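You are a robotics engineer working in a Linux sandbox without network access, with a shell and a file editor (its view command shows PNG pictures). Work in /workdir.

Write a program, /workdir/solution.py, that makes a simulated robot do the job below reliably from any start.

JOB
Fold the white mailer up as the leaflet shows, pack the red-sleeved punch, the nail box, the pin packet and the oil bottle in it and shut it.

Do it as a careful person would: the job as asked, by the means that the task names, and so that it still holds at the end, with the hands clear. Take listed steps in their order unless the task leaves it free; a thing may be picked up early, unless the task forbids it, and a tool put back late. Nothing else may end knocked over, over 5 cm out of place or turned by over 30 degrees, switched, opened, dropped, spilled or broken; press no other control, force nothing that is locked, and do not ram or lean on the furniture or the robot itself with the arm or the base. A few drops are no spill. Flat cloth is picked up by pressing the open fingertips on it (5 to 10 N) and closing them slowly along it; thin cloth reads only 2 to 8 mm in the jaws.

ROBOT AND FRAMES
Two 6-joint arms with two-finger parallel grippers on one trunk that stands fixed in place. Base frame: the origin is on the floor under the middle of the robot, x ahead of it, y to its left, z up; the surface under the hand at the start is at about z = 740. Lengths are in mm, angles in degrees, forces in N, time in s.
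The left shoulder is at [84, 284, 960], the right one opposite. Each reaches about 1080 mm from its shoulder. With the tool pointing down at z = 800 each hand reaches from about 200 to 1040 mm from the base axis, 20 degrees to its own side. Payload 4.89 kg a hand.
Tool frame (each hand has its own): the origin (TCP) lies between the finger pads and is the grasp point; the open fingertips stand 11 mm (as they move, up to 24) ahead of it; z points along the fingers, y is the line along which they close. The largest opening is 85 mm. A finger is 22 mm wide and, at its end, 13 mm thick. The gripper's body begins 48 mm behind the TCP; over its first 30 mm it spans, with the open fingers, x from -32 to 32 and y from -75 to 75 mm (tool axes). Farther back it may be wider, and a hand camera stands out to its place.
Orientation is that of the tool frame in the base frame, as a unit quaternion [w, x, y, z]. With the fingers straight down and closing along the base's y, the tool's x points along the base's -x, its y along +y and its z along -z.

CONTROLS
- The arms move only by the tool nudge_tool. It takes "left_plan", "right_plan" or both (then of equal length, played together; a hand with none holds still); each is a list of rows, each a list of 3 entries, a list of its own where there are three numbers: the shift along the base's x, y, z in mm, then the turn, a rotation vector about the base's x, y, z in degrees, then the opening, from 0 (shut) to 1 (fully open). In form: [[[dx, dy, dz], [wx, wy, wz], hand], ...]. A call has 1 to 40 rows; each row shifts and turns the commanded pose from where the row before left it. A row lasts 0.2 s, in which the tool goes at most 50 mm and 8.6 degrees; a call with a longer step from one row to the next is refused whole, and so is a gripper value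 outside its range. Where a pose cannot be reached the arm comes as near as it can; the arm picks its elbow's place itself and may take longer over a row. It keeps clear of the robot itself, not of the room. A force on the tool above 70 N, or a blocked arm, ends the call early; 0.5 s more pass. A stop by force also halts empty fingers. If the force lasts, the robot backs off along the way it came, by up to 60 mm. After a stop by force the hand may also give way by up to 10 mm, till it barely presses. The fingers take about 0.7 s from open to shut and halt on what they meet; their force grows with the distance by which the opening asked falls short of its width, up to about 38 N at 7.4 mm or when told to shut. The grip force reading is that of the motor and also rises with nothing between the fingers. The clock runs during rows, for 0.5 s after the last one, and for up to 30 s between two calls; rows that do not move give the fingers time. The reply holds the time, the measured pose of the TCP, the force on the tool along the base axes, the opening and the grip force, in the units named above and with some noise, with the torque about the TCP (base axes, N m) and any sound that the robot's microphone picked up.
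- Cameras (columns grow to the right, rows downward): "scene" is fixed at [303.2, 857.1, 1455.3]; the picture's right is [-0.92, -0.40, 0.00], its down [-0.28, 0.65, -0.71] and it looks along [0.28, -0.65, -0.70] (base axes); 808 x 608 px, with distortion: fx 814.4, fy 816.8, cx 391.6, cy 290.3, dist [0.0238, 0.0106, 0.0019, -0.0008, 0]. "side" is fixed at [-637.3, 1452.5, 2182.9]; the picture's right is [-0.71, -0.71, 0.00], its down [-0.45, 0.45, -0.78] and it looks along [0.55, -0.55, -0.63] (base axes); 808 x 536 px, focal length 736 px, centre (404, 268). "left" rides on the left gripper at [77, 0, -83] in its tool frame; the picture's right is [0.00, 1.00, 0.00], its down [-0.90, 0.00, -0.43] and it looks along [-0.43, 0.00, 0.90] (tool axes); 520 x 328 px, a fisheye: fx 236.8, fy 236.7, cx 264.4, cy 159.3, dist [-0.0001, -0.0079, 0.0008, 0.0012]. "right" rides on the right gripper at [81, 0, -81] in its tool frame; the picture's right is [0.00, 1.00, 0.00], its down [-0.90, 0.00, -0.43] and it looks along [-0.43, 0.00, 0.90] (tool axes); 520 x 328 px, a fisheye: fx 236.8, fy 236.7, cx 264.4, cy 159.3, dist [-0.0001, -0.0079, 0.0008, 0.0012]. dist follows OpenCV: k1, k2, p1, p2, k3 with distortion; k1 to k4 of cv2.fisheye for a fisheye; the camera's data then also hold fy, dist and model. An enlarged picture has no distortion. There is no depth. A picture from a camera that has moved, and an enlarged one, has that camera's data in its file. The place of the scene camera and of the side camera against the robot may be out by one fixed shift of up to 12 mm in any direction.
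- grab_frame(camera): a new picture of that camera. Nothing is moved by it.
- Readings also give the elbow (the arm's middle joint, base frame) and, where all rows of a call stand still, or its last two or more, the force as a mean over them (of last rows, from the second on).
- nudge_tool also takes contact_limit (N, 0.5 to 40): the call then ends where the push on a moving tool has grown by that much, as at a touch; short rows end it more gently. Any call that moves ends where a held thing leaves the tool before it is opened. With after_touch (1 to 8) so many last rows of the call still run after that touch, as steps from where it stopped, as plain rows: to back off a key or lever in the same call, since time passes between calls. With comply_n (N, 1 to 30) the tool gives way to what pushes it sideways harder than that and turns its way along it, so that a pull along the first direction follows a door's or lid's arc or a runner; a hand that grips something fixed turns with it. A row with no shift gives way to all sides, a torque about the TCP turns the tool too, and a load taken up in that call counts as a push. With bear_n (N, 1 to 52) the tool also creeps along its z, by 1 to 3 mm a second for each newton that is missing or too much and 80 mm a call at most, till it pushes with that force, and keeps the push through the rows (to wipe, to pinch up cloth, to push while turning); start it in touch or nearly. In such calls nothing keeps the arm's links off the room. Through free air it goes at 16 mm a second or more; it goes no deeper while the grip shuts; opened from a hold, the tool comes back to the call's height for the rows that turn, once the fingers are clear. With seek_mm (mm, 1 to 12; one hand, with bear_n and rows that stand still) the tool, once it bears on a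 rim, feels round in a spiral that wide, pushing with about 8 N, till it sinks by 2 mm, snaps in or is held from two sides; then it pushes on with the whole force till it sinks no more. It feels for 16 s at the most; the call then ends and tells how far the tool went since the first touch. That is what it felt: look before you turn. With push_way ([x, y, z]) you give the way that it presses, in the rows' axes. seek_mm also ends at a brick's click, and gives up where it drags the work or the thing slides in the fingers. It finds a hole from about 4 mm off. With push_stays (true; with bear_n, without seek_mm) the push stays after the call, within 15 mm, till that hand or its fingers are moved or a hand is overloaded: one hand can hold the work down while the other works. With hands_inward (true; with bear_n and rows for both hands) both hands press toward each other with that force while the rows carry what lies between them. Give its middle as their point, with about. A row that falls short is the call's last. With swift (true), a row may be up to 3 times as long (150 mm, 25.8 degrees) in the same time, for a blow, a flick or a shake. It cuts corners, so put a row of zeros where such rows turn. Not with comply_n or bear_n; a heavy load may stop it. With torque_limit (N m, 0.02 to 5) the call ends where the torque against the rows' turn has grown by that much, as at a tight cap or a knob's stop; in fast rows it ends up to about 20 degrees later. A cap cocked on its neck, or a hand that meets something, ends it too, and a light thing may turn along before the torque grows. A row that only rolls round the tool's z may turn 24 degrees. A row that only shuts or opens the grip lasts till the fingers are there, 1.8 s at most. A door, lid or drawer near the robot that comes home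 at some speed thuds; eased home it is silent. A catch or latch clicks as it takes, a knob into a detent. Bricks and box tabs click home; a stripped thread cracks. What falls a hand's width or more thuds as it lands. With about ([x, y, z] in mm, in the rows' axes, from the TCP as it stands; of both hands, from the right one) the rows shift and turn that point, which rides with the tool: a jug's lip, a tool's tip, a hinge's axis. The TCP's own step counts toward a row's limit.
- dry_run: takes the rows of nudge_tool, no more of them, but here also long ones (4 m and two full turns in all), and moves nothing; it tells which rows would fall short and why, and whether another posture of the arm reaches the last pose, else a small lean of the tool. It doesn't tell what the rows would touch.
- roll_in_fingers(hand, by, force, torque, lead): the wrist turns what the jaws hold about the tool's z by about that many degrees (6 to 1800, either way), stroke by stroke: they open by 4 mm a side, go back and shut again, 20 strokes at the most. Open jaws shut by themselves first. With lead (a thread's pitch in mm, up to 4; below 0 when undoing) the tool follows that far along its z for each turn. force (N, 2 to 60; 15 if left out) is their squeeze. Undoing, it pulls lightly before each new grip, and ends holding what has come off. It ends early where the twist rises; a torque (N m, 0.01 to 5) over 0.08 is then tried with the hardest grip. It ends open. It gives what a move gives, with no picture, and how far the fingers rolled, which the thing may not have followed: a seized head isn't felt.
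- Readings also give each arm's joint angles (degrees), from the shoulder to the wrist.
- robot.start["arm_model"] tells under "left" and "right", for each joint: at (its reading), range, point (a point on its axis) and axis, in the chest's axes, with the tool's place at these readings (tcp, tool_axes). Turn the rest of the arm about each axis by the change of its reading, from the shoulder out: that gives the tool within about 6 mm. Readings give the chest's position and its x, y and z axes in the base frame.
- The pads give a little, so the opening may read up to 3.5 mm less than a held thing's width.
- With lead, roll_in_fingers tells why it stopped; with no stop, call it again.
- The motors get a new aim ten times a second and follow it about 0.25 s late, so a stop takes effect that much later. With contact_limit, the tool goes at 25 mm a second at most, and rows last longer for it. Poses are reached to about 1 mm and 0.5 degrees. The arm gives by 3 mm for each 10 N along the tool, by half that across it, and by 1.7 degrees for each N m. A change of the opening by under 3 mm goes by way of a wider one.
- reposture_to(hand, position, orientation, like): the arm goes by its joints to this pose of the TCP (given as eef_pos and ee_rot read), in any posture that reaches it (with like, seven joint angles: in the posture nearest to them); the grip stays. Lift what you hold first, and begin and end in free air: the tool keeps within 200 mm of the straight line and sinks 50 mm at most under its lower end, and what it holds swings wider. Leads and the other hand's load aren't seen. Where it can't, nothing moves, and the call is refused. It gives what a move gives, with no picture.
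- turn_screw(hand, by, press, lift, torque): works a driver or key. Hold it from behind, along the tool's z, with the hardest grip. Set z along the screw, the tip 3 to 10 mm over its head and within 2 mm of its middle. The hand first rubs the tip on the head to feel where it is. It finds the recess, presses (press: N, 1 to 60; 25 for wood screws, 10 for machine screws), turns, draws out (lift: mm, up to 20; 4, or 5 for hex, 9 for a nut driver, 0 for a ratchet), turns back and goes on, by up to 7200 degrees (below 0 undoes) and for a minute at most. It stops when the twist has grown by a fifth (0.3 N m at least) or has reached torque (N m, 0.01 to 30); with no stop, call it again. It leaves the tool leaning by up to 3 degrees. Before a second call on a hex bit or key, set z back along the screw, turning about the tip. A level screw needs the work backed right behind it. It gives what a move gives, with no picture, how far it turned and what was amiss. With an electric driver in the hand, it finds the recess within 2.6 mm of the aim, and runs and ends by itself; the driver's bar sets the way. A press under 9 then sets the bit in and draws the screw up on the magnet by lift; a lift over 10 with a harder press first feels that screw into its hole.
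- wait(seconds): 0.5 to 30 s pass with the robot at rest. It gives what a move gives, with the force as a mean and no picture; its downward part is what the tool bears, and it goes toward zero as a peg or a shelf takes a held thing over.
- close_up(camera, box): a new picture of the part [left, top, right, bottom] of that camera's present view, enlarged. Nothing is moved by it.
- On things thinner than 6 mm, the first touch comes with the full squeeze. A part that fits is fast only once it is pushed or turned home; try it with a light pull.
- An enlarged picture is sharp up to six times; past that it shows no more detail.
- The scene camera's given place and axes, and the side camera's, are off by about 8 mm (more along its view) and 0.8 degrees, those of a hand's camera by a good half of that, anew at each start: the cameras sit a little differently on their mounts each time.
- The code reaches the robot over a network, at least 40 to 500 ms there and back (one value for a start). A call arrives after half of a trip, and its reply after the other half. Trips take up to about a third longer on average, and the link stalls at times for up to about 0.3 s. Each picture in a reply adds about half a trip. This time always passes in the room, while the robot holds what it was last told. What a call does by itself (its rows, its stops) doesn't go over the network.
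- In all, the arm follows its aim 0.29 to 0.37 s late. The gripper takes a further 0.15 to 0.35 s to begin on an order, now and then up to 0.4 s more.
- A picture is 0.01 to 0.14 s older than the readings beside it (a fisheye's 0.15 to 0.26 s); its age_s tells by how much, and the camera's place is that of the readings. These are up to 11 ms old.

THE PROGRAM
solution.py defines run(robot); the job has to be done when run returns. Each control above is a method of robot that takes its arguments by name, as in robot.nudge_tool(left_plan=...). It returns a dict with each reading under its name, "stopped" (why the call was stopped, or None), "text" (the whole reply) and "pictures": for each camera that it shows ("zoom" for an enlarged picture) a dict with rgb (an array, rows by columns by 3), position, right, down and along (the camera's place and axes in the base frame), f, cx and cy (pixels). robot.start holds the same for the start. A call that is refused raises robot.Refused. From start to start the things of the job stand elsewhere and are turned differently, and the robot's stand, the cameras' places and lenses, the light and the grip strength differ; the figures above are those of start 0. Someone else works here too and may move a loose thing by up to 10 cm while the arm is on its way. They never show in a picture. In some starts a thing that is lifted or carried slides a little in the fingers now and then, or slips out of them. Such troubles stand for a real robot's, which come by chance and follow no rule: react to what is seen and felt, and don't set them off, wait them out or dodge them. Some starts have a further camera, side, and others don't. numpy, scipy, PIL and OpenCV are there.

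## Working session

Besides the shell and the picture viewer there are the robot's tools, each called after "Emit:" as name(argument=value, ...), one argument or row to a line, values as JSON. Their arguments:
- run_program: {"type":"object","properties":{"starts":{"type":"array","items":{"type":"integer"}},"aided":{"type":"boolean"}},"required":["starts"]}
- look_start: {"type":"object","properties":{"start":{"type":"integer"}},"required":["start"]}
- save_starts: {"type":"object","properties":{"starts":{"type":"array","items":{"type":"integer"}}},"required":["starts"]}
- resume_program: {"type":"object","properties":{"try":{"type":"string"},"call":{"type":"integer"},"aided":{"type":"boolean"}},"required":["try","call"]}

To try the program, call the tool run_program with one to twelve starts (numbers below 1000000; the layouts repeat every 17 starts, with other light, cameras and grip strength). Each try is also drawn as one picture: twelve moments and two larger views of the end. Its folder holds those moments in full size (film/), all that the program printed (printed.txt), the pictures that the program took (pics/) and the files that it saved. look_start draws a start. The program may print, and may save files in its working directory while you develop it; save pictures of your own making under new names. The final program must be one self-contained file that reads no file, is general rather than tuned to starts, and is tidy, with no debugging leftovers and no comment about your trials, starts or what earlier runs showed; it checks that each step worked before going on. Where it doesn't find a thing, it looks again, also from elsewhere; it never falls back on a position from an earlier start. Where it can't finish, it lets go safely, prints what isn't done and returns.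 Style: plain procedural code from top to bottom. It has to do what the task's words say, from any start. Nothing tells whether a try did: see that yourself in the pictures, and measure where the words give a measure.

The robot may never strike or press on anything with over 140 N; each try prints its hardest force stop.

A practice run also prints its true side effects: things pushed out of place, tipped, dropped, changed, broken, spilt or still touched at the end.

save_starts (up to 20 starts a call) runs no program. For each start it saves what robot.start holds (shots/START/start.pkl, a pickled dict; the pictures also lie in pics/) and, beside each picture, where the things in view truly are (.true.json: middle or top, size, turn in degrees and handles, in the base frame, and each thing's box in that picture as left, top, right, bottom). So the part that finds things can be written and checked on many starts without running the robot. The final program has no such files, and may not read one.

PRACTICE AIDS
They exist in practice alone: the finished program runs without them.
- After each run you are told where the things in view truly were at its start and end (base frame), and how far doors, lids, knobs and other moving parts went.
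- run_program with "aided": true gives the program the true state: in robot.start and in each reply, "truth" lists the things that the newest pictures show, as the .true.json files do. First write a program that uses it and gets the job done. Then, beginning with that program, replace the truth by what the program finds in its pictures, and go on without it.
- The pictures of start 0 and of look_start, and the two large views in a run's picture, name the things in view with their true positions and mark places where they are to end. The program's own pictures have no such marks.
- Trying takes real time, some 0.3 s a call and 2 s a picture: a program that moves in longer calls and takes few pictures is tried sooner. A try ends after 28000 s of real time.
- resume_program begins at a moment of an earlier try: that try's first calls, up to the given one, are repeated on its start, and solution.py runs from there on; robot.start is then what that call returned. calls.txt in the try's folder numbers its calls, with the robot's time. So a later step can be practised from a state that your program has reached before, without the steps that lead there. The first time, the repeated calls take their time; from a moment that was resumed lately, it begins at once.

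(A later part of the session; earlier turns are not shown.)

Emit:
run_program(
  starts=[2,4,6,9,11,16],
  aided=true,
)

```text
start 2: the program ran to its end; ended at 245 s after 107 calls; force stops 0; side effects: none; picture: runs/069_start2/film.png
truly, at the start (base frame, mm): white mailer middle [568.0, -81.0, 741.0], turned -38.0 degrees; red-sleeved punch middle [537.0, -304.0, 762.0], turned -52.0 degrees; white mailer inside top [571.0, -78.0, 743.0], turned -38.0 degrees; nail box middle [597.0, 319.0, 751.0], turned 25.0 degrees; pin packet middle [578.0, 204.0, 749.0], turned -97.0 degrees; oil bottle middle [486.0, 246.0, 749.0], turned -30.0 degrees; white mailer right front ear middle [618.0, -231.0, 741.0], turned to -0.0 degrees (shut 90.0, open 0.0); white mailer right wall top middle [705.0, -187.0, 741.0], turned to 0.0 degrees (shut 90.0, open 0.0); white mailer right inner wall middle [731.0, -208.0, 741.0], turned to 0.0 degrees (shut 90.0, open 0.0); white mailer right outer wall middle [678.0, -166.0, 741.0], turned to -0.0 degrees (shut 90.0, open 0.0); punch rest middle [538.0, -304.0, 745.0], turned -52.0 degrees; white mailer right back ear middle [726.0, -92.0, 741.0], turned to 0.0 degrees (shut 90.0, open 0.0); white mailer left lid wing middle [584.0, 133.0, 741.0], turned to 0.0 degrees (shut 90.0, open 0.0); white mailer front wall middle [514.0, -151.0, 741.0], turned to 0.0 degrees (shut 90.0, open 0.0); leaflet middle [817.0, 471.0, 873.0], turned -88.0 degrees; white mailer back wall middle [624.0, -10.0, 741.0], turned to -0.0 degrees (shut 90.0, open 0.0)
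truly, at the end (base frame, mm): white mailer middle [609.0, 41.0, 742.0], turned -89.0 degrees; red-sleeved punch middle [537.0, -304.0, 762.0], turned -52.0 degrees; white mailer inside top [613.0, 41.0, 743.0], turned -89.0 degrees; nail box middle [667.0, 330.0, 751.0], turned 0.0 degrees; pin packet middle [475.0, 374.0, 749.0], turned 59.0 degrees; oil bottle middle [460.0, 258.0, 749.0], turned -90.0 degrees; white mailer right inner wall middle [612.0, -166.0, 742.0], turned to 0.1 degrees (shut 90.0, open 0.0); white mailer right wall top middle [612.0, -132.0, 742.0], turned to 0.1 degrees (shut 90.0, open 0.0); white mailer left wall top middle [606.0, 213.0, 742.0], turned to 0.0 degrees (shut 90.0, open 0.0); white mailer left inner wall middle [605.0, 247.0, 742.0], turned to -0.0 degrees (shut 90.0, open 0.0); white mailer right outer wall middle [611.0, -98.0, 742.0], turned to 0.2 degrees (shut 90.0, open 0.0); white mailer left outer wall middle [606.0, 180.0, 742.0], turned to 0.0 degrees (shut 90.0, open 0.0); white mailer right front ear middle [523.0, -92.0, 742.0], turned to 0.2 degrees (shut 90.0, open 0.0); white mailer left front ear middle [518.0, 170.0, 742.0], turned to -0.0 degrees (shut 90.0, open 0.0); white mailer left back ear middle [695.0, 173.0, 742.0], turned to 0.0 degrees (shut 90.0, open 0.0); white mailer right back ear middle [699.0, -89.0, 742.0], turned to 0.3 degrees (shut 90.0, open 0.0)
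truly, parts that move: white mailer right front ear turns from 90 (shut) to 0 (open) degrees: -0 at the start, -0 to -0 on the way, -0 at the end; white mailer right wall top turns from 90 (shut) to 0 (open) degrees: 0 at the start, 0 to 0 on the way, 0 at the end; white mailer right inner wall turns from 90 (shut) to 0 (open) degrees: 0 at the start, 0 to 0 on the way, 0 at the end; white mailer right outer wall turns from 90 (shut) to 0 (open) degrees: -0 at the start, -0 to -0 on the way, -0 at the end; white mailer right back ear turns from 90 (shut) to 0 (open) degrees: 0 at the start, 0 to 0 on the way, 0 at the end; white mailer left lid wing turns from 90 (shut) to 0 (open) degrees: 0 at the start, 0 to 0 on the way, 0 at the end; white mailer front wall turns from 90 (shut) to 0 (open) degrees: 0 at the start, 0 to 0 on the way, 0 at the end; white mailer back wall turns from 90 (shut) to 0 (open) degrees: -0 at the start, -0 to -0 on the way, -0 at the end
bring_blank: the left hand missed the slots
start_walls: the left hand lost its hold
start_walls: the left hand lost its hold
start_walls: the left hand lost its hold
Stopped because not folded far enough: front, back. Not done: folding the mailer, packing the punch, packing the nail box, packing the pin packet, packing the oil bottle, shutting the lid.

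start 4: the program ran to its end; ended at 682 s after 207 calls; force stops 1, the hardest at 76 N; side effects: set box right roll is still touched; set box right inner is still touched; set box left inner is still touched; picture: runs/069_start4/film.png
truly, at the start (base frame, mm): white mailer middle [575.0, -139.0, 741.0], turned -86.0 degrees; red-sleeved punch middle [576.0, -459.0, 762.0], turned -48.0 degrees; white mailer inside top [579.0, -139.0, 743.0], turned -86.0 degrees; nail box middle [560.0, 330.0, 751.0], turned -100.0 degrees; pin packet middle [723.0, 122.0, 749.0], turned 125.0 degrees; oil bottle middle [718.0, 273.0, 749.0], turned 101.0 degrees; white mailer right front ear middle [497.0, -277.0, 741.0], turned to -0.0 degrees (shut 90.0, open 0.0); white mailer front wall middle [486.0, -146.0, 741.0], turned to 0.0 degrees (shut 90.0, open 0.0); white mailer right outer wall middle [586.0, -278.0, 741.0], turned to -0.0 degrees (shut 90.0, open 0.0); white mailer right wall top middle [589.0, -312.0, 741.0], turned to 0.0 degrees (shut 90.0, open 0.0); white mailer right inner wall middle [591.0, -345.0, 741.0], turned to 0.0 degrees (shut 90.0, open 0.0); white mailer right back ear middle [673.0, -263.0, 741.0], turned to 0.0 degrees (shut 90.0, open 0.0); white mailer left inner wall middle [559.0, 66.0, 741.0], turned to 0.0 degrees (shut 90.0, open 0.0); white mailer back wall middle [665.0, -132.0, 741.0], turned to -0.0 degrees (shut 90.0, open 0.0); white mailer left front ear middle [477.0, -16.0, 741.0], turned to -0.0 degrees (shut 90.0, open 0.0); white mailer left wall top middle [562.0, 33.0, 741.0], turned to 0.0 degrees (shut 90.0, open 0.0)
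truly, at the end (base frame, mm): white mailer middle [552.0, 36.0, 1015.0], turned -89.0 degrees; red-sleeved punch middle [576.0, -459.0, 762.0], turned -48.0 degrees; white mailer inside top [556.0, 36.0, 1017.0], turned -89.0 degrees; nail box middle [563.0, 389.0, 751.0], turned 180.0 degrees; pin packet middle [654.0, 346.0, 749.0], turned 120.0 degrees; oil bottle middle [718.0, 273.0, 749.0], turned 101.0 degrees; white mailer right outer wall middle [555.0, -73.0, 1049.0], turned to 87.4 degrees (shut 90.0, open 0.0); white mailer right front ear middle [520.0, -69.0, 1051.0], turned to 89.2 degrees (shut 90.0, open 0.0); white mailer right inner wall middle [555.0, -53.0, 1061.0], turned to 114.8 degrees (shut 90.0, open 0.0); white mailer left outer wall middle [552.0, 145.0, 1043.0], turned to 89.6 degrees (shut 90.0, open 0.0); white mailer left inner wall middle [552.0, 138.0, 1043.0], turned to 89.4 degrees (shut 90.0, open 0.0); white mailer right back ear middle [589.0, -68.0, 1048.0], turned to 89.2 degrees (shut 90.0, open 0.0); white mailer right wall top middle [556.0, -72.0, 1083.0], turned to 30.0 degrees (shut 90.0, open 0.0); white mailer left wall top middle [553.0, 143.0, 1073.0], turned to 91.0 degrees (shut 90.0, open 0.0); white mailer left back ear middle [586.0, 142.0, 1041.0], turned to 89.5 degrees (shut 90.0, open 0.0); white mailer left front ear middle [517.0, 141.0, 1045.0], turned to 89.5 degrees (shut 90.0, open 0.0)
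truly, parts that move: white mailer right front ear turns from 90 (shut) to 0 (open) degrees: -0 at the start, -0 to -0 on the way, 0 at the end; white mailer front wall turns from 90 (shut) to 0 (open) degrees: 0 at the start, 0 to 0 on the way, 0 at the end; white mailer right outer wall turns from 90 (shut) to 0 (open) degrees: -0 at the start, -0 to -0 on the way, 0 at the end; white mailer right wall top turns from 90 (shut) to 0 (open) degrees: 0 at the start, 0 to 0 on the way, -0 at the end; white mailer right inner wall turns from 90 (shut) to 0 (open) degrees: 0 at the start, 0 to 0 on the way, -0 at the end; white mailer right back ear turns from 90 (shut) to 0 (open) degrees: 0 at the start, 0 to 0 on the way, 0 at the end; white mailer left inner wall turns from 90 (shut) to 0 (open) degrees: 0 at the start, 0 to 0 on the way, 0 at the end; white mailer back wall turns from 90 (shut) to 0 (open) degrees: -0 at the start, -0 to -0 on the way, 0 at the end
roll_side: the finger slipped off the inner wall
roll_side: the right hand missed the double wall
roll_side: the right hand missed the double wall
Stopped because stopped in row 8 (right hand): the force on the tool passed its limit at 76 N (the readings are from after the stop); the commanded pose is now the measured one. Not done: folding the mailer, packing the punch, packing the nail box, packing the pin packet, packing the oil bottle, shutting the lid.

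start 6: the program ran to its end; ended at 877 s after 288 calls; force stops 0; side effects: none; picture: runs/069_start6/film.png
truly, at the start (base frame, mm): white mailer middle [721.0, 20.0, 741.0], turned 53.0 degrees; red-sleeved punch middle [632.0, -284.0, 762.0], turned -137.0 degrees; white mailer inside top [718.0, 23.0, 743.0], turned 53.0 degrees; nail box middle [631.0, 357.0, 751.0], turned -156.0 degrees; pin packet middle [772.0, 376.0, 749.0], turned 119.0 degrees; oil bottle middle [528.0, 281.0, 749.0], turned -168.0 degrees; white mailer left inner wall middle [598.0, -145.0, 741.0], turned to 0.0 degrees (shut 90.0, open 0.0); punch rest middle [633.0, -285.0, 745.0], turned -137.0 degrees; white mailer left wall top middle [618.0, -118.0, 741.0], turned to 0.0 degrees (shut 90.0, open 0.0); white mailer left front ear middle [713.0, -138.0, 741.0], turned to -0.0 degrees (shut 90.0, open 0.0); white mailer left outer wall middle [638.0, -91.0, 741.0], turned to -0.0 degrees (shut 90.0, open 0.0); white mailer left back ear middle [572.0, -32.0, 741.0], turned to 0.0 degrees (shut 90.0, open 0.0); leaflet middle [939.0, 500.0, 873.0], turned -90.0 degrees; white mailer front wall middle [793.0, -33.0, 741.0], turned to 0.0 degrees (shut 90.0, open 0.0); white mailer right lid wing middle [650.0, 223.0, 741.0], turned to 0.0 degrees (shut 90.0, open 0.0); white mailer left lid wing middle [507.0, 32.0, 741.0], turned to 0.0 degrees (shut 90.0, open 0.0)
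truly, at the end (base frame, mm): white mailer middle [594.0, 32.0, 741.0], turned -92.0 degrees; red-sleeved punch middle [555.0, 31.0, 758.0], turned -92.0 degrees; white mailer inside top [598.0, 32.0, 743.0], turned -92.0 degrees; nail box middle [610.0, 96.0, 754.0], turned 178.0 degrees; pin packet middle [614.0, 38.0, 752.0], turned 178.0 degrees; oil bottle middle [607.0, -9.0, 752.0], turned 179.0 degrees; white mailer left wall top middle [597.0, 137.0, 803.0], turned to 86.6 degrees (shut 90.0, open 0.0); white mailer right wall top middle [591.0, -73.0, 803.0], turned to 87.4 degrees (shut 90.0, open 0.0); white mailer left front ear middle [562.0, 138.0, 773.0], turned to 89.5 degrees (shut 90.0, open 0.0); white mailer left lid wing middle [597.0, 129.0, 778.0], turned to 89.0 degrees (shut 90.0, open 0.0); white mailer left outer wall middle [597.0, 141.0, 772.0], turned to 89.5 degrees (shut 90.0, open 0.0); white mailer right front ear middle [556.0, -72.0, 773.0], turned to 89.5 degrees (shut 90.0, open 0.0); white mailer left inner wall middle [597.0, 133.0, 773.0], turned to 92.7 degrees (shut 90.0, open 0.0); white mailer right lid wing middle [592.0, -65.0, 778.0], turned to 89.0 degrees (shut 90.0, open 0.0); white mailer right outer wall middle [591.0, -76.0, 772.0], turned to 89.5 degrees (shut 90.0, open 0.0); white mailer right inner wall middle [591.0, -69.0, 773.0], turned to 91.9 degrees (shut 90.0, open 0.0)
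truly, parts that move: white mailer left inner wall turns from 90 (shut) to 0 (open) degrees: 0 at the start, 0 to 0 on the way, -0 at the end; white mailer left wall top turns from 90 (shut) to 0 (open) degrees: 0 at the start, 0 to 0 on the way, -0 at the end; white mailer left front ear turns from 90 (shut) to 0 (open) degrees: -0 at the start, -0 to -0 on the way, 0 at the end; white mailer left outer wall turns from 90 (shut) to 0 (open) degrees: -0 at the start, -0 to -0 on the way, 0 at the end; white mailer left back ear turns from 90 (shut) to 0 (open) degrees: 0 at the start, 0 to 0 on the way, 0 at the end; white mailer front wall turns from 90 (shut) to 0 (open) degrees: 0 at the start, 0 to 0 on the way, 0 at the end; white mailer right lid wing turns from 90 (shut) to 0 (open) degrees: 0 at the start, 0 to 0 on the way, 0 at the end; white mailer left lid wing turns from 90 (shut) to 0 (open) degrees: 0 at the start, 0 to 0 on the way, 0 at the end
fetch: the right hand lost its hold
The mailer is folded, packed and shut.

start 9: the program ran to its end; ended at 652 s after 209 calls; force stops 0; side effects: none; picture: runs/069_start9/film.png
truly, at the start (base frame, mm): white mailer middle [771.0, -9.0, 741.0], turned 92.0 degrees; red-sleeved punch middle [738.0, -389.0, 762.0], turned 136.0 degrees; white mailer inside top [767.0, -9.0, 743.0], turned 92.0 degrees; nail box middle [563.0, 348.0, 751.0], turned 82.0 degrees; pin packet middle [558.0, 196.0, 749.0], turned -115.0 degrees; oil bottle middle [663.0, 365.0, 749.0], turned -120.0 degrees; white mailer left back ear middle [687.0, -143.0, 741.0], turned to 0.0 degrees (shut 90.0, open 0.0); white mailer left lid wing middle [597.0, -135.0, 741.0], turned to 0.0 degrees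 (shut 90.0, open 0.0); white mailer left inner wall middle [778.0, -215.0, 741.0], turned to 0.0 degrees (shut 90.0, open 0.0); white mailer left wall top middle [777.0, -182.0, 741.0], turned to 0.0 degrees (shut 90.0, open 0.0); white mailer left outer wall middle [776.0, -148.0, 741.0], turned to -0.0 degrees (shut 90.0, open 0.0); punch rest middle [737.0, -390.0, 745.0], turned 136.0 degrees; white mailer back wall middle [681.0, -12.0, 741.0], turned to -0.0 degrees (shut 90.0, open 0.0); white mailer lid middle [593.0, -15.0, 741.0], turned to -0.0 degrees (shut 90.0, open 0.0); white mailer left front ear middle [864.0, -137.0, 741.0], turned to -0.0 degrees (shut 90.0, open 0.0); white mailer right inner wall middle [763.0, 197.0, 741.0], turned to 0.0 degrees (shut 90.0, open 0.0)
truly, at the end (base frame, mm): white mailer middle [589.0, -18.0, 741.0], turned -90.0 degrees; red-sleeved punch middle [738.0, -389.0, 762.0], turned 136.0 degrees; white mailer inside top [593.0, -18.0, 743.0], turned -90.0 degrees; nail box middle [560.0, 391.0, 751.0], turned 0.0 degrees; pin packet middle [668.0, 255.0, 749.0], turned 150.0 degrees; oil bottle middle [663.0, 365.0, 749.0], turned -120.0 degrees; white mailer left lid wing middle [653.0, 101.0, 861.0], turned to -0.0 degrees (shut 90.0, open 0.0); white mailer right lid wing middle [653.0, -138.0, 861.0], turned to 0.1 degrees (shut 90.0, open 0.0); white mailer tuck flap middle [656.0, -18.0, 944.0], turned to 0.6 degrees (shut 90.0, open 0.0); white mailer left wall top middle [589.0, 87.0, 803.0], turned to 87.1 degrees (shut 90.0, open 0.0); white mailer right wall top middle [589.0, -124.0, 802.0], turned to 90.8 degrees (shut 90.0, open 0.0); white mailer lid middle [653.0, -18.0, 860.0], turned to 0.3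 degrees (shut 90.0, open 0.0); white mailer left front ear middle [554.0, 87.0, 773.0], turned to 89.5 degrees (shut 90.0, open 0.0); white mailer left outer wall middle [589.0, 90.0, 772.0], turned to 89.5 degrees (shut 90.0, open 0.0); white mailer right front ear middle [554.0, -124.0, 773.0], turned to 89.5 degrees (shut 90.0, open 0.0); white mailer left inner wall middle [589.0, 83.0, 773.0], turned to 92.2 degrees (shut 90.0, open 0.0)
truly, parts that move: white mailer left back ear turns from 90 (shut) to 0 (open) degrees: 0 at the start, 0 to 0 on the way, 0 at the end; white mailer left lid wing turns from 90 (shut) to 0 (open) degrees: 0 at the start, 0 to 0 on the way, 0 at the end; white mailer left inner wall turns from 90 (shut) to 0 (open) degrees: 0 at the start, 0 to 0 on the way, 0 at the end; white mailer left wall top turns from 90 (shut) to 0 (open) degrees: 0 at the start, 0 to 0 on the way, 0 at the end; white mailer left outer wall turns from 90 (shut) to 0 (open) degrees: -0 at the start, -0 to -0 on the way, -0 at the end; white mailer back wall turns from 90 (shut) to 0 (open) degrees: -0 at the start, -0 to -0 on the way, 0 at the end; white mailer lid turns from 90 (shut) to 0 (open) degrees: -0 at the start, -0 to -0 on the way, -0 at the end; white mailer left front ear turns from 90 (shut) to 0 (open) degrees: -0 at the start, -0 to -0 on the way, -0 at the end
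fetch: a pose was out of reach
fetch: a pose was out of reach
fetch: a pose was out of reach
fetch: a pose was out of reach
fetch: a pose was out of reach
Stopped because the punch could not be packed. Not done: packing the punch, packing the nail box, packing the pin packet, packing the oil bottle, shutting the lid.

start 11: the program ran to its end; ended at 207 s after 87 calls; force stops 0; side effects: none; picture: runs/069_start11/film.png
truly, at the start (base frame, mm): white mailer middle [475.0, -44.0, 741.0], turned -97.0 degrees; red-sleeved punch middle [605.0, -391.0, 762.0], turned -13.0 degrees; white mailer inside top [479.0, -44.0, 743.0], turned -97.0 degrees; nail box middle [427.0, 222.0, 751.0], turned -10.0 degrees; pin packet middle [646.0, 170.0, 749.0], turned -161.0 degrees; oil bottle middle [475.0, 308.0, 749.0], turned 102.0 degrees; leaflet middle [830.0, 364.0, 873.0], turned -89.0 degrees; white mailer right back ear middle [546.0, -185.0, 741.0], turned to 0.0 degrees (shut 90.0, open 0.0); white mailer right outer wall middle [458.0, -182.0, 741.0], turned to -0.0 degrees (shut 90.0, open 0.0); white mailer right wall top middle [454.0, -215.0, 741.0], turned to 0.0 degrees (shut 90.0, open 0.0); white mailer right inner wall middle [450.0, -248.0, 741.0], turned to 0.0 degrees (shut 90.0, open 0.0); white mailer left inner wall middle [500.0, 161.0, 741.0], turned to 0.0 degrees (shut 90.0, open 0.0); white mailer right lid wing middle [637.0, -184.0, 741.0], turned to 0.0 degrees (shut 90.0, open 0.0); blacked spacer tube middle [567.0, 690.0, 770.0], turned -90.0 degrees; white mailer back wall middle [564.0, -55.0, 741.0], turned to -0.0 degrees (shut 90.0, open 0.0); white mailer right front ear middle [371.0, -163.0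, 742.0], turned to -0.0 degrees (shut 90.0, open 0.0)
truly, at the end (base frame, mm): white mailer middle [568.0, -12.0, 742.0], turned -90.0 degrees; red-sleeved punch middle [605.0, -391.0, 762.0], turned -13.0 degrees; white mailer inside top [572.0, -12.0, 743.0], turned -90.0 degrees; nail box middle [414.0, 392.0, 751.0], turned -60.0 degrees; pin packet middle [667.0, 257.0, 749.0], turned 150.0 degrees; oil bottle middle [475.0, 308.0, 749.0], turned 102.0 degrees; white mailer right lid wing middle [746.0, -132.0, 742.0], turned to 1.0 degrees (shut 90.0, open 0.0); white mailer front wall middle [483.0, -12.0, 757.0], turned to 30.8 degrees (shut 90.0, open 0.0); white mailer back wall middle [658.0, -12.0, 742.0], turned to -0.1 degrees (shut 90.0, open 0.0); white mailer right front ear middle [484.0, -143.0, 756.0], turned to 0.0 degrees (shut 90.0, open 0.0); white mailer right outer wall middle [568.0, -151.0, 742.0], turned to 0.4 degrees (shut 90.0, open 0.0); white mailer right back ear middle [656.0, -143.0, 742.0], turned to 1.0 degrees (shut 90.0, open 0.0); white mailer right wall top middle [568.0, -185.0, 742.0], turned to 0.0 degrees (shut 90.0, open 0.0); white mailer left front ear middle [484.0, 119.0, 756.0], turned to -0.0 degrees (shut 90.0, open 0.0); white mailer left outer wall middle [568.0, 127.0, 742.0], turned to 0.3 degrees (shut 90.0, open 0.0); white mailer left back ear middle [656.0, 119.0, 742.0], turned to 0.6 degrees (shut 90.0, open 0.0)
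truly, parts that move: white mailer right back ear turns from 90 (shut) to 0 (open) degrees: 0 at the start, 0 to 0 on the way, 0 at the end; white mailer right outer wall turns from 90 (shut) to 0 (open) degrees: -0 at the start, -0 to -0 on the way, 0 at the end; white mailer right wall top turns from 90 (shut) to 0 (open) degrees: 0 at the start, 0 to 0 on the way, -0 at the end; white mailer right inner wall turns from 90 (shut) to 0 (open) degrees: 0 at the start, 0 to 0 on the way, -0 at the end; white mailer left inner wall turns from 90 (shut) to 0 (open) degrees: 0 at the start, 0 to 0 on the way, 0 at the end; white mailer right lid wing turns from 90 (shut) to 0 (open) degrees: 0 at the start, 0 to 0 on the way, 0 at the end; white mailer back wall turns from 90 (shut) to 0 (open) degrees: -0 at the start, -0 to -0 on the way, 0 at the end; white mailer right front ear turns from 90 (shut) to 0 (open) degrees: -0 at the start, -0 to -0 on the way, -0 at the end
shift_thing: the left hand lost its hold
start_walls: stopped in row 18 (right hand): the arm was blocked (hand on something outside); the commanded pose is now the measured one
start_walls: stopped in row 19 (right hand): the arm was blocked (hand on something outside); the commanded pose is now the measured one
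withdraw: stopped in row 12 (right hand): the arm was blocked; the commanded pose is now the measured one
withdraw: stopped in row 7 (right hand): the arm was blocked (hand on something outside); the commanded pose is now the measured one
Stopped because stopped in row 3 (right hand): the arm was blocked; the commanded pose is now the measured one. Not done: folding the mailer, packing the punch, packing the nail box, packing the pin packet, packing the oil bottle, shutting the lid.

start 16: the program ran to its end; ended at 839 s after 258 calls; force stops 0; side effects: none; picture: runs/069_start16/film.png
truly, at the start (base frame, mm): white mailer middle [506.0, -86.0, 741.0], turned -67.0 degrees; red-sleeved punch middle [573.0, -408.0, 762.0], turned -114.0 degrees; white mailer inside top [509.0, -84.0, 743.0], turned -67.0 degrees; nail box middle [398.0, 194.0, 751.0], turned -166.0 degrees; pin packet middle [508.0, 255.0, 749.0], turned 179.0 degrees; oil bottle middle [634.0, 204.0, 749.0], turned -35.0 degrees; white mailer right inner wall middle [585.0, -276.0, 741.0], turned to 0.0 degrees (shut 90.0, open 0.0); white mailer right wall top middle [572.0, -245.0, 741.0], turned to 0.0 degrees (shut 90.0, open 0.0); white mailer right outer wall middle [559.0, -214.0, 741.0], turned to 0.0 degrees (shut 90.0, open 0.0); white mailer right back ear middle [637.0, -173.0, 741.0], turned to 0.0 degrees (shut 90.0, open 0.0); white mailer right front ear middle [474.0, -241.0, 741.0], turned to -0.0 degrees (shut 90.0, open 0.0); white mailer right lid wing middle [716.0, -128.0, 741.0], turned to 0.0 degrees (shut 90.0, open 0.0); punch rest middle [574.0, -408.0, 745.0], turned -114.0 degrees; white mailer back wall middle [588.0, -51.0,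 741.0], turned to -0.0 degrees (shut 90.0, open 0.0); leaflet middle [839.0, 350.0, 873.0], turned -90.0 degrees; white mailer lid middle [669.0, -18.0, 741.0], turned to -0.0 degrees (shut 90.0, open 0.0)
truly, at the end (base frame, mm): white mailer middle [510.0, -85.0, 741.0], turned -79.0 degrees; red-sleeved punch middle [573.0, -408.0, 762.0], turned -114.0 degrees; white mailer inside top [514.0, -84.0, 743.0], turned -79.0 degrees; nail box middle [415.0, 358.0, 751.0], turned -120.0 degrees; pin packet middle [581.0, 313.0, 749.0], turned -90.0 degrees; oil bottle middle [634.0, 204.0, 749.0], turned -35.0 degrees; white mailer tuck flap middle [567.0, -73.0, 944.0], turned to 0.8 degrees (shut 90.0, open 0.0); white mailer right lid wing middle [590.0, -191.0, 861.0], turned to 0.7 degrees (shut 90.0, open 0.0); white mailer lid middle [567.0, -73.0, 860.0], turned to -0.5 degrees (shut 90.0, open 0.0); white mailer right inner wall middle [539.0, -234.0, 811.0], turned to 72.6 degrees (shut 90.0, open 0.0); white mailer left lid wing middle [544.0, 44.0, 861.0], turned to 0.3 degrees (shut 90.0, open 0.0); white mailer right front ear middle [496.0, -195.0, 773.0], turned to 88.0 degrees (shut 90.0, open 0.0); white mailer front wall middle [450.0, -96.0, 772.0], turned to 85.7 degrees (shut 90.0, open 0.0); white mailer right wall top middle [541.0, -241.0, 781.0], turned to -0.7 degrees (shut 90.0, open 0.0); white mailer right back ear middle [562.0, -183.0, 770.0], turned to 86.0 degrees (shut 90.0, open 0.0); white mailer left wall top middle [490.0, 19.0, 803.0], turned to 83.1 degrees (shut 90.0, open 0.0)
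truly, parts that move: white mailer right inner wall turns from 90 (shut) to 0 (open) degrees: 0 at the start, 0 to 0 on the way, -0 at the end; white mailer right wall top turns from 90 (shut) to 0 (open) degrees: 0 at the start, 0 to 0 on the way, -0 at the end; white mailer right outer wall turns from 90 (shut) to 0 (open) degrees: 0 at the start, 0 to 0 on the way, 0 at the end; white mailer right back ear turns from 90 (shut) to 0 (open) degrees: 0 at the start, 0 to 0 on the way, 0 at the end; white mailer right front ear turns from 90 (shut) to 0 (open) degrees: -0 at the start, -0 to -0 on the way, 0 at the end; white mailer right lid wing turns from 90 (shut) to 0 (open) degrees: 0 at the start, 0 to 0 on the way, 0 at the end; white mailer back wall turns from 90 (shut) to 0 (open) degrees: -0 at the start, -0 to -0 on the way, 0 at the end; white mailer lid turns from 90 (shut) to 0 (open) degrees: -0 at the start, -0 to -0 on the way, -0 at the end
start_walls: the left hand lost its hold
start_walls: the left hand lost its hold
stand_walls: stopped in row 15 (right hand): the arm was blocked; the commanded pose is now the measured one
withdraw: stopped in row 7 (right hand): the arm was blocked (hand on something outside); the commanded pose is now the measured one
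stand_walls: stopped in row 15 (right hand): the arm was blocked; the commanded pose is now the measured one
withdraw: stopped in row 7 (right hand): the arm was blocked (hand on something outside); the commanded pose is now the measured one
roll_side: the right hand missed the double wall
roll_side: the right hand missed the double wall
roll_side: the right hand missed the double wall
Stopped because not folded far enough: right outer, right inner. Not done: folding the mailer, packing the punch, packing the nail box, packing the pin packet, packing the oil bottle, shutting the lid.
```

```bash
cd /workdir; ./sm 069
```

```text
== runs/069_start11
21 41s    * carry_thing:1034<shift_thing:1050 row 8 (left hand): the held thing left the tool; the commanded pose i
21 41s PRINT shift_thing: the left hand lost its hold
66 152s    * start_walls:775<attempt:311<work_through:1444 row 18 (right hand): the arm was blocked (hand on something outside); the right wrist leant on something, up to
66 152s PRINT start_walls: stopped in row 18 (right hand): the arm was blocked (hand on something outside); the commanded pose is now the measured one
68 155s    * withdraw:300 row 2 (left hand): the force on the tool changed by as much as was as hardest press of base, trunk or arm so far: 61 N
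69 159s    * withdraw:302  hardest press of base, trunk or arm so far: 61 N
70 162s    * withdraw:302  the right wrist leant on something, up to 23 N hardest press of base, trunk or arm so far: 61 N
71 168s    * go_to:645<look:654<look_at_mailer:701  the right wrist leant on something, up to 49 N hardest press of base, trunk or arm so far: 61 N
74 172s    * pinch_slots:743<start_walls:764<attempt:311  hardest press of base, trunk or arm so far: 61 N
75 174s    * press_at:267<pinch_slots:744<start_walls:764  hardest press of base, trunk or arm so far: 61 N
76 176s    * bear:262<press_at:269<pinch_slots:744  hardest press of base, trunk or arm so far: 61 N
77 181s    * bear:262<pinch_slots:745<start_walls:764  hardest press of base, trunk or arm so far: 61 N
78 183s    * start_walls:774<attempt:311<work_through:1444  hardest press of base, trunk or arm so far: 61 N
79 189s    * start_walls:775<attempt:311<work_through:1444 row 19 (right hand): the arm was blocked (hand on something outside); the right wrist leant on something, up to
79 189s PRINT start_walls: stopped in row 19 (right hand): the arm was blocked (hand on something outside); the commanded pose is now the measured one
81 192s    * withdraw:300 row 2 (left hand): the force on the tool changed by as much as was as hardest press of base, trunk or arm so far: 78 N
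82 196s    * withdraw:302  hardest press of base, trunk or arm so far: 78 N
83 200s    * withdraw:302 row 12 (right hand): the arm was blocked; the commanded pose is now t the right wrist leant on something, up to 69 N hardest press of base, trun
83 200s PRINT withdraw: stopped in row 12 (right hand): the arm was blocked; the commanded pose is now the measured one
84 201s    * go_to:645<look:654<look_at_mailer:701 row 3 (right hand): the arm was blocked; the commanded pose is now th the right wrist leant on something, up to 65 N ha
86 204s    * withdraw:302  hardest press of base, trunk or arm so far: 78 N
87 207s    * withdraw:302 row 7 (right hand): the arm was blocked (hand on something outside);  the right wrist leant on something, up to 72 N hardest press of base, trun
87 207s PRINT withdraw: stopped in row 7 (right hand): the arm was blocked (hand on something outside); the commanded pose is now the measured one
87 207s PRINT Stopped because stopped in row 3 (right hand): the arm was blocked; the commanded pose is now the measured one. Not done: folding the mailer, packing the pu
0 clicks; looks 4; 84 201s look at 569,-13 -90.3 err 1.5,1.3,0.0 -0.3 fr=34/31 ba=1/-0 
== runs/069_start16
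53 132s    * start_walls:768<attempt:311<work_through:1444 row 9 (left hand): the held thing left the tool; the commanded pose i
53 132s PRINT start_walls: the left hand lost its hold
67 166s    * start_walls:768<attempt:311<work_through:1444 row 9 (left hand): the held thing left the tool; the commanded pose i
67 166s PRINT start_walls: the left hand lost its hold
95 251s    * stand_back_wall:795<stand_walls:822<attempt:311 row 15 (right hand): the arm was blocked; the commanded pose is now t the right wrist leant on something, up 
95 251s PRINT stand_walls: stopped in row 15 (right hand): the arm was blocked; the commanded pose is now the measured one
98 258s    * withdraw:302 row 7 (right hand): the arm was blocked (hand on something outside);  the right wrist leant on something, up to 72 N hardest press of base, trun
98 258s PRINT withdraw: stopped in row 7 (right hand): the arm was blocked (hand on something outside); the commanded pose is now the measured one
99 263s    * go_to:645<look:654<look_at_mailer:701  hardest press of base, trunk or arm so far: 72 N
102 268s    * stand_walls:819<attempt:311<work_through:1444  hardest press of base, trunk or arm so far: 72 N
103 270s    * press_at:267<stand_walls:820<attempt:311  hardest press of base, trunk or arm so far: 72 N
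104 272s    * bear:262<press_at:269<stand_walls:820  hardest press of base, trunk or arm so far: 72 N
105 276s    * stand_back_wall:795<stand_walls:822<attempt:311 row 15 (right hand): the arm was blocked; the commanded pose is now t the right wrist leant on something, up
105 276s PRINT stand_walls: stopped in row 15 (right hand): the arm was blocked; the commanded pose is now the measured one
107 279s    * withdraw:302  hardest press of base, trunk or arm so far: 72 N
108 282s    * withdraw:302 row 7 (right hand): the arm was blocked (hand on something outside);  the right wrist leant on something, up to 95 N hardest press of base, tru
108 282s PRINT withdraw: stopped in row 7 (right hand): the arm was blocked (hand on something outside); the commanded pose is now the measured one
109 287s    * go_to:645<look:654<look_at_mailer:701  hardest press of base, trunk or arm so far: 91 N
112 293s    * stand_walls:819<attempt:311<work_through:1444  hardest press of base, trunk or arm so far: 91 N
113 294s    * press_at:267<stand_walls:820<attempt:311  hardest press of base, trunk or arm so far: 91 N
114 296s    * bear:262<press_at:269<stand_walls:820  hardest press of base, trunk or arm so far: 91 N
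115 306s    * stand_back_wall:795<stand_walls:822<attempt:311  hardest press of base, trunk or arm so far: 91 N
116 307s    * stand_back_wall:795<stand_walls:822<attempt:311  hardest press of base, trunk or arm so far: 91 N
117 316s    * stand_back_wall:798<stand_walls:822<attempt:311  hardest press of base, trunk or arm so far: 91 N
118 323s    * stand_back_wall:798<stand_walls:822<attempt:311  hardest press of base, trunk or arm so far: 91 N
119 332s    * stand_front_wall:809<stand_walls:824<attempt:311  hardest press of base, trunk or arm so far: 91 N
120 341s    * stand_front_wall:809<stand_walls:824<attempt:311  hardest press of base, trunk or arm so far: 91 N
121 345s    * stand_front_wall:809<stand_walls:824<attempt:311  hardest press of base, trunk or arm so far: 91 N
122 347s    * let_go:286<stand_walls:825<attempt:311  hardest press of base, trunk or arm so far: 91 N
123 353s    * go_to:645<look:654<look_at_mailer:701  hardest press of base, trunk or arm so far: 91 N
126 358s    * hold_front_wall:835<fold_ears:856<attempt:311  hardest press of base, trunk or arm so far: 91 N
127 360s    * feel_along:256<hold_front_wall:836<fold_ears:856  hardest press of base, trunk or arm so far: 91 N
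128 363s    * hold_front_wall:837<fold_ears:856<attempt:311  hardest press of base, trunk or arm so far: 91 N
129 365s    * bear:262<hold_front_wall:838<fold_ears:856  hardest press of base, trunk or arm so far: 91 N
130 374s    * fold_ears:857<attempt:311<work_through:1444  hardest press of base, trunk or arm so far: 91 N
131 379s    * fold_ears:857<attempt:311<work_through:1444  hardest press of base, trunk or arm so far: 91 N
132 388s    * fold_ears:862<attempt:311<work_through:1444  hardest press of base, trunk or arm so far: 91 N
133 396s    * fold_ears:862<attempt:311<work_through:1444  hardest press of base, trunk or arm so far: 91 N
134 398s    * let_go:286<fold_ears:866<attempt:311  hardest press of base, trunk or arm so far: 91 N
135 403s    * go_to:645<look:654<look_at_mailer:701  hardest press of base, trunk or arm so far: 91 N
138 408s    * hold_front_wall:835<fold_ears:856<attempt:311  hardest press of base, trunk or arm so far: 91 N
139 410s    * feel_along:256<hold_front_wall:836<fold_ears:856  hardest press of base, trunk or arm so far: 91 N
140 414s    * hold_front_wall:837<fold_ears:856<attempt:311  hardest press of base, trunk or arm so far: 91 N
141 416s    * bear:262<hold_front_wall:838<fold_ears:856  hardest press of base, trunk or arm so far: 91 N
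142 425s    * fold_ears:857<attempt:311<work_through:1444  hardest press of base, trunk or arm so far: 91 N
143 429s    * fold_ears:857<attempt:311<work_through:1444  hardest press of base, trunk or arm so far: 91 N
144 438s    * fold_ears:862<attempt:311<work_through:1444  hardest press of base, trunk or arm so far: 91 N
145 446s    * fold_ears:862<attempt:311<work_through:1444  hardest press of base, trunk or arm so far: 91 N
146 449s    * let_go:286<fold_ears:866<attempt:311  hardest press of base, trunk or arm so far: 91 N
147 454s    * go_to:645<look:654<look_at_mailer:701  hardest press of base, trunk or arm so far: 91 N
150 459s    * hold_front_wall:835<raise_side:882<attempt:311  hardest press of base, trunk or arm so far: 91 N
151 461s    * feel_along:256<hold_front_wall:836<raise_side:882  hardest press of base, trunk or arm so far: 91 N
152 464s    * hold_front_wall:837<raise_side:882<attempt:311  hardest press of base, trunk or arm so far: 91 N
153 466s    * bear:262<hold_front_wall:838<raise_side:882  hardest press of base, trunk or arm so far: 91 N
154 471s    * raise_side:885<attempt:311<work_through:1444  hardest press of base, trunk or arm so far: 91 N
155 472s    * raise_side:887<attempt:311<work_through:1444  hardest press of base, trunk or arm so far: 91 N
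156 475s    * raise_side:888<attempt:311<work_through:1444  hardest press of base, trunk or arm so far: 91 N
157 477s    * bear:262<raise_side:889<attempt:311  hardest press of base, trunk or arm so far: 91 N
158 486s    * raise_side:890<attempt:311<work_through:1444  hardest press of base, trunk or arm so far: 91 N
159 487s    * raise_side:890<attempt:311<work_through:1444  hardest press of base, trunk or arm so far: 91 N
160 489s    * raise_side:892<attempt:311<work_through:1444  hardest press of base, trunk or arm so far: 91 N
161 492s    * let_go:286<raise_side:894<attempt:311  hardest press of base, trunk or arm so far: 91 N
162 497s    * go_to:645<look:654<look_at_mailer:701  hardest press of base, trunk or arm so far: 91 N
165 501s    * park:290<carry_tray:976<attempt:311  hardest press of base, trunk or arm so far: 91 N
166 505s    * hold_front_wall:835<carry_tray:977<attempt:311  hardest press of base, trunk or arm so far: 91 N
167 507s    * feel_along:256<hold_front_wall:836<carry_tray:977  hardest press of base, trunk or arm so far: 91 N
168 511s    * hold_front_wall:837<carry_tray:977<attempt:311  hardest press of base, trunk or arm so far: 91 N
169 513s    * bear:262<hold_front_wall:838<carry_tray:977  hardest press of base, trunk or arm so far: 91 N
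170 514s    * carry_tray:978<attempt:311<take_to:1458  hardest press of base, trunk or arm so far: 91 N
171 516s    * carry_tray:980<attempt:311<take_to:1458  hardest press of base, trunk or arm so far: 91 N
172 520s    * let_go:286<carry_tray:981<attempt:311  hardest press of base, trunk or arm so far: 91 N
173 524s    * go_to:645<look:654<look_at_mailer:701  hardest press of base, trunk or arm so far: 91 N
176 529s    * hold_front_wall:835<raise_side:882<attempt:311  hardest press of base, trunk or arm so far: 91 N
177 531s    * feel_along:256<hold_front_wall:836<raise_side:882  hardest press of base, trunk or arm so far: 91 N
178 535s    * hold_front_wall:837<raise_side:882<attempt:311  hardest press of base, trunk or arm so far: 91 N
179 537s    * bear:262<hold_front_wall:838<raise_side:882  hardest press of base, trunk or arm so far: 91 N
180 542s    * raise_side:885<attempt:311<work_through:1444  hardest press of base, trunk or arm so far: 91 N
181 543s    * raise_side:887<attempt:311<work_through:1444  hardest press of base, trunk or arm so far: 91 N
182 545s    * raise_side:888<attempt:311<work_through:1444  hardest press of base, trunk or arm so far: 91 N
183 547s    * bear:262<raise_side:889<attempt:311  hardest press of base, trunk or arm so far: 91 N
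184 556s    * raise_side:890<attempt:311<work_through:1444  hardest press of base, trunk or arm so far: 91 N
185 557s    * raise_side:890<attempt:311<work_through:1444  hardest press of base, trunk or arm so far: 91 N
186 559s    * raise_side:892<attempt:311<work_through:1444  hardest press of base, trunk or arm so far: 91 N
187 562s    * let_go:286<raise_side:894<attempt:311  hardest press of base, trunk or arm so far: 91 N
188 567s    * go_to:645<look:654<look_at_mailer:701  hardest press of base, trunk or arm so far: 91 N
191 571s    * hold_back_ear:917<roll_side:944<attempt:311  hardest press of base, trunk or arm so far: 91 N
192 574s    * feel_along:256<hold_back_ear:918<roll_side:944  hardest press of base, trunk or arm so far: 91 N
193 578s    * hold_back_ear:919<roll_side:944<attempt:311  hardest press of base, trunk or arm so far: 91 N
194 580s    * hold_back_ear:921<roll_side:944<attempt:311  hardest press of base, trunk or arm so far: 91 N
195 582s    * bear:262<hold_back_ear:922<roll_side:944  hardest press of base, trunk or arm so far: 91 N
196 590s    * roll_side:946<attempt:311<work_through:1444  hardest press of base, trunk or arm so far: 91 N
197 593s    * bear:262<roll_side:950<attempt:311  hardest press of base, trunk or arm so far: 91 N
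198 596s    * roll_side:953<attempt:311<work_through:1444  hardest press of base, trunk or arm so far: 91 N
199 599s    * roll_side:957<attempt:311<work_through:1444  hardest press of base, trunk or arm so far: 91 N
200 605s    * roll_side:960<attempt:311<work_through:1444  hardest press of base, trunk or arm so far: 91 N
201 607s    * roll_side:963<attempt:311<work_through:1444  hardest press of base, trunk or arm so far: 91 N
202 611s    * roll_side:965<attempt:311<work_through:1444  hardest press of base, trunk or arm so far: 91 N
204 615s    * bear:262<roll_side:968<attempt:311  hardest press of base, trunk or arm so far: 91 N
205 617s    * roll_side:969<attempt:311<work_through:1444  hardest press of base, trunk or arm so far: 91 N
206 619s    * let_go:286<roll_side:970<attempt:311  hardest press of base, trunk or arm so far: 91 N
207 622s    * go_to:645<look:654<look_at_mailer:701  hardest press of base, trunk or arm so far: 91 N
210 627s    * hold_left_wall:901<roll_side:944<attempt:311  hardest press of base, trunk or arm so far: 91 N
211 629s    * feel_along:256<hold_left_wall:902<roll_side:944  hardest press of base, trunk or arm so far: 91 N
212 632s    * hold_left_wall:903<roll_side:944<attempt:311  hardest press of base, trunk or arm so far: 91 N
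213 634s    * bear:262<hold_left_wall:905<roll_side:944  hardest press of base, trunk or arm so far: 91 N
214 643s    * roll_side:946<attempt:311<work_through:1444  hardest press of base, trunk or arm so far: 91 N
215 646s    * bear:262<roll_side:950<attempt:311  hardest press of base, trunk or arm so far: 91 N
216 647s    * roll_side:953<attempt:311<work_through:1444 row 4 (right hand): the held thing left the tool; the commanded pose  hardest press of base, trunk or arm so far
217 650s    * roll_side:953<attempt:311<work_through:1444  hardest press of base, trunk or arm so far: 91 N
218 653s    * roll_side:957<attempt:311<work_through:1444  hardest press of base, trunk or arm so far: 91 N
219 720s    * roll_side:960<attempt:311<work_through:1444  hardest press of base, trunk or arm so far: 91 N
219 720s PRINT roll_side: the right hand missed the double wall
221 724s    * withdraw:302  hardest press of base, trunk or arm so far: 91 N
222 737s    * withdraw:302  hardest press of base, trunk or arm so far: 91 N
223 740s    * go_to:645<look:654<look_at_mailer:701  hardest press of base, trunk or arm so far: 91 N
226 744s    * hold_left_wall:901<roll_side:944<attempt:311  hardest press of base, trunk or arm so far: 91 N
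227 746s    * feel_along:256<hold_left_wall:902<roll_side:944  hardest press of base, trunk or arm so far: 91 N
228 750s    * hold_left_wall:903<roll_side:944<attempt:311  hardest press of base, trunk or arm so far: 91 N
229 752s    * bear:262<hold_left_wall:905<roll_side:944  hardest press of base, trunk or arm so far: 91 N
230 759s    * roll_side:955<attempt:311<work_through:1444  hardest press of base, trunk or arm so far: 91 N
231 762s    * roll_side:957<attempt:311<work_through:1444  hardest press of base, trunk or arm so far: 91 N
232 767s    * roll_side:960<attempt:311<work_through:1444  hardest press of base, trunk or arm so far: 91 N
232 767s PRINT roll_side: the right hand missed the double wall
234 772s    * withdraw:302  hardest press of base, trunk or arm so far: 91 N
235 786s    * withdraw:302  hardest press of base, trunk or arm so far: 91 N
236 789s    * go_to:645<look:654<look_at_mailer:701  hardest press of base, trunk or arm so far: 91 N
239 793s    * hold_left_wall:901<roll_side:944<attempt:311  hardest press of base, trunk or arm so far: 91 N
240 795s    * feel_along:256<hold_left_wall:902<roll_side:944  hardest press of base, trunk or arm so far: 91 N
241 799s    * hold_left_wall:903<roll_side:944<attempt:311  hardest press of base, trunk or arm so far: 91 N
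242 801s    * bear:262<hold_left_wall:905<roll_side:944  hardest press of base, trunk or arm so far: 91 N
243 808s    * roll_side:955<attempt:311<work_through:1444  hardest press of base, trunk or arm so far: 91 N
244 811s    * roll_side:957<attempt:311<work_through:1444  hardest press of base, trunk or arm so far: 91 N
245 816s    * roll_side:960<attempt:311<work_through:1444  hardest press of base, trunk or arm so far: 91 N
245 816s PRINT roll_side: the right hand missed the double wall
247 820s    * withdraw:302  hardest press of base, trunk or arm so far: 91 N
248 823s    * withdraw:302  hardest press of base, trunk or arm so far: 91 N
249 826s    * go_to:645<look:654<look_at_mailer:701  hardest press of base, trunk or arm so far: 91 N
252 831s    * go_to:645<look:654<look_at_mailer:701  hardest press of base, trunk or arm so far: 91 N
255 837s    * go_to:645<look:654<look_at_mailer:701  hardest press of base, trunk or arm so far: 91 N
258 837s PRINT Stopped because not folded far enough: right outer, right inner. Not done: folding the mailer, packing the punch, packing the nail box, packing the pin pac
1 clicks; looks 17; 257 837s look at 509,-83 -78.8 err -1.9,-0.4,-0.4 0.2 lt=89/83 li=89/96 ro=33/53 rt=63/-1 ri=13/73 [0.30 2.7] [0.22 2.0] [0.93 0.7]
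== runs/069_start2
50 104s PRINT bring_blank: the left hand missed the slots
74 166s    * start_walls:768<attempt:311<work_through:1444 row 9 (left hand): the held thing left the tool; the commanded pose i
74 166s PRINT start_walls: the left hand lost its hold
87 199s PRINT start_walls: the left hand lost its hold
100 232s PRINT start_walls: the left hand lost its hold
107 245s PRINT Stopped because not folded far enough: front, back. Not done: folding the mailer, packing the punch, packing the nail box, packing the pin packet, packing 
0 clicks; looks 6; 106 245s look at 608,41 -89.0 err -0.1,-0.7,-0.2 -0.0 fr=2/1 ba=0/-0 [0.99 0.6]
== runs/069_start4
168 513s PRINT roll_side: the finger slipped off the inner wall
171 517s    * withdraw:302 row 12 (right hand): the held thing left the tool; the commanded pose
174 523s    * go_to:645<look:654<look_at_mailer:701 row 1 (left hand): the held thing left the tool; the commanded pose i
186 620s PRINT roll_side: the right hand missed the double wall
189 640s    * withdraw:302 row 8 (right hand): the held thing left the tool; the commanded pose 
199 665s    * roll_side:957<attempt:311<work_through:1444 row 11 (right hand): the held thing left the tool; the commanded pose
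201 670s PRINT roll_side: the right hand missed the double wall
204 678s    * withdraw:302 row 9 (left hand): the held thing left the tool; the commanded pose i
206 682s    * go_to:645<look:654<look_at_mailer:701 row 8 (right hand): the force on the tool passed its limit at 76 N (t
207 682s PRINT Stopped because stopped in row 8 (right hand): the force on the tool passed its limit at 76 N (the readings are from after the stop); the commanded pose is
1 clicks; looks 13; 206 682s look at 577,52 -95.8 err -16.8,24.9,0.0 -6.8 ro=89/88 rt=89/30 ri=89/116 
== runs/069_start6
202 646s    * carry_thing:1034<fetch:1088<attempt:311 row 12 (right hand): the held thing left the tool; the commanded pose
202 646s PRINT fetch: the right hand lost its hold
208 655s in tray punch False 253,-42,16 y-125.0 t175
260 785s    * set_down:1039<put_in:1068<fetch:1089 row 2 (left hand): the force on the tool changed by as much as was as
288 876s PRINT The mailer is folded, packed and shut.
2 clicks; looks 19; 288 876s look at 593,31 -91.6 err 1.3,-0.6,0.0 0.4 fr=91/85 li=81/91 tu=91/88 [0.86 0.8]
== runs/069_start9
76 251s    * let_go:286<stand_walls:825<attempt:311 row 7 (left hand): the held thing left the tool; the commanded pose i
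183 613s    * pick:1008<fetch:1087<attempt:311  right hand out of reach, approached as far as the arm can: row 8 (row 8: the arm would meet the other arm; short by 16.0 m
183 613s PRINT fetch: a pose was out of reach
188 618s in tray punch False 372,149,22 y136.0 t4
189 622s    * pick:1008<fetch:1087<attempt:311  right hand out of reach, approached as far as the arm can: row 8 (row 8: the arm would meet the other arm; short by 22.0 m
189 622s PRINT fetch: a pose was out of reach
193 626s in tray punch False 371,149,22 y136.0 t4
194 630s    * pick:1008<fetch:1087<attempt:311  right hand out of reach, approached as far as the arm can: row 8 (row 8: the arm would meet the other arm; short by 24.0 m
194 630s PRINT fetch: a pose was out of reach
198 634s in tray punch False 371,149,22 y136.0 t4
199 638s    * pick:1008<fetch:1087<attempt:311  right hand out of reach, approached as far as the arm can: row 8 (row 8: the arm would meet the other arm; short by 21.0 m
199 638s PRINT fetch: a pose was out of reach
203 642s in tray punch False 371,148,22 y136.0 t4
204 646s    * pick:1008<fetch:1087<attempt:311  right hand out of reach, approached as far as the arm can: row 8 (row 8: the arm would meet the other arm; short by 25.0 m
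204 646s PRINT fetch: a pose was out of reach
208 650s in tray punch False 371,149,22 y136.0 t4
209 650s PRINT Stopped because the punch could not be packed. Not done: packing the punch, packing the nail box, packing the pin packet, packing the oil bottle, shutting 
2 clicks; looks 16; 208 650s look at 589,-18 -90.0 err 0.1,-0.4,-0.5 0.0 fr=95/86 [0.92 0.7]
```

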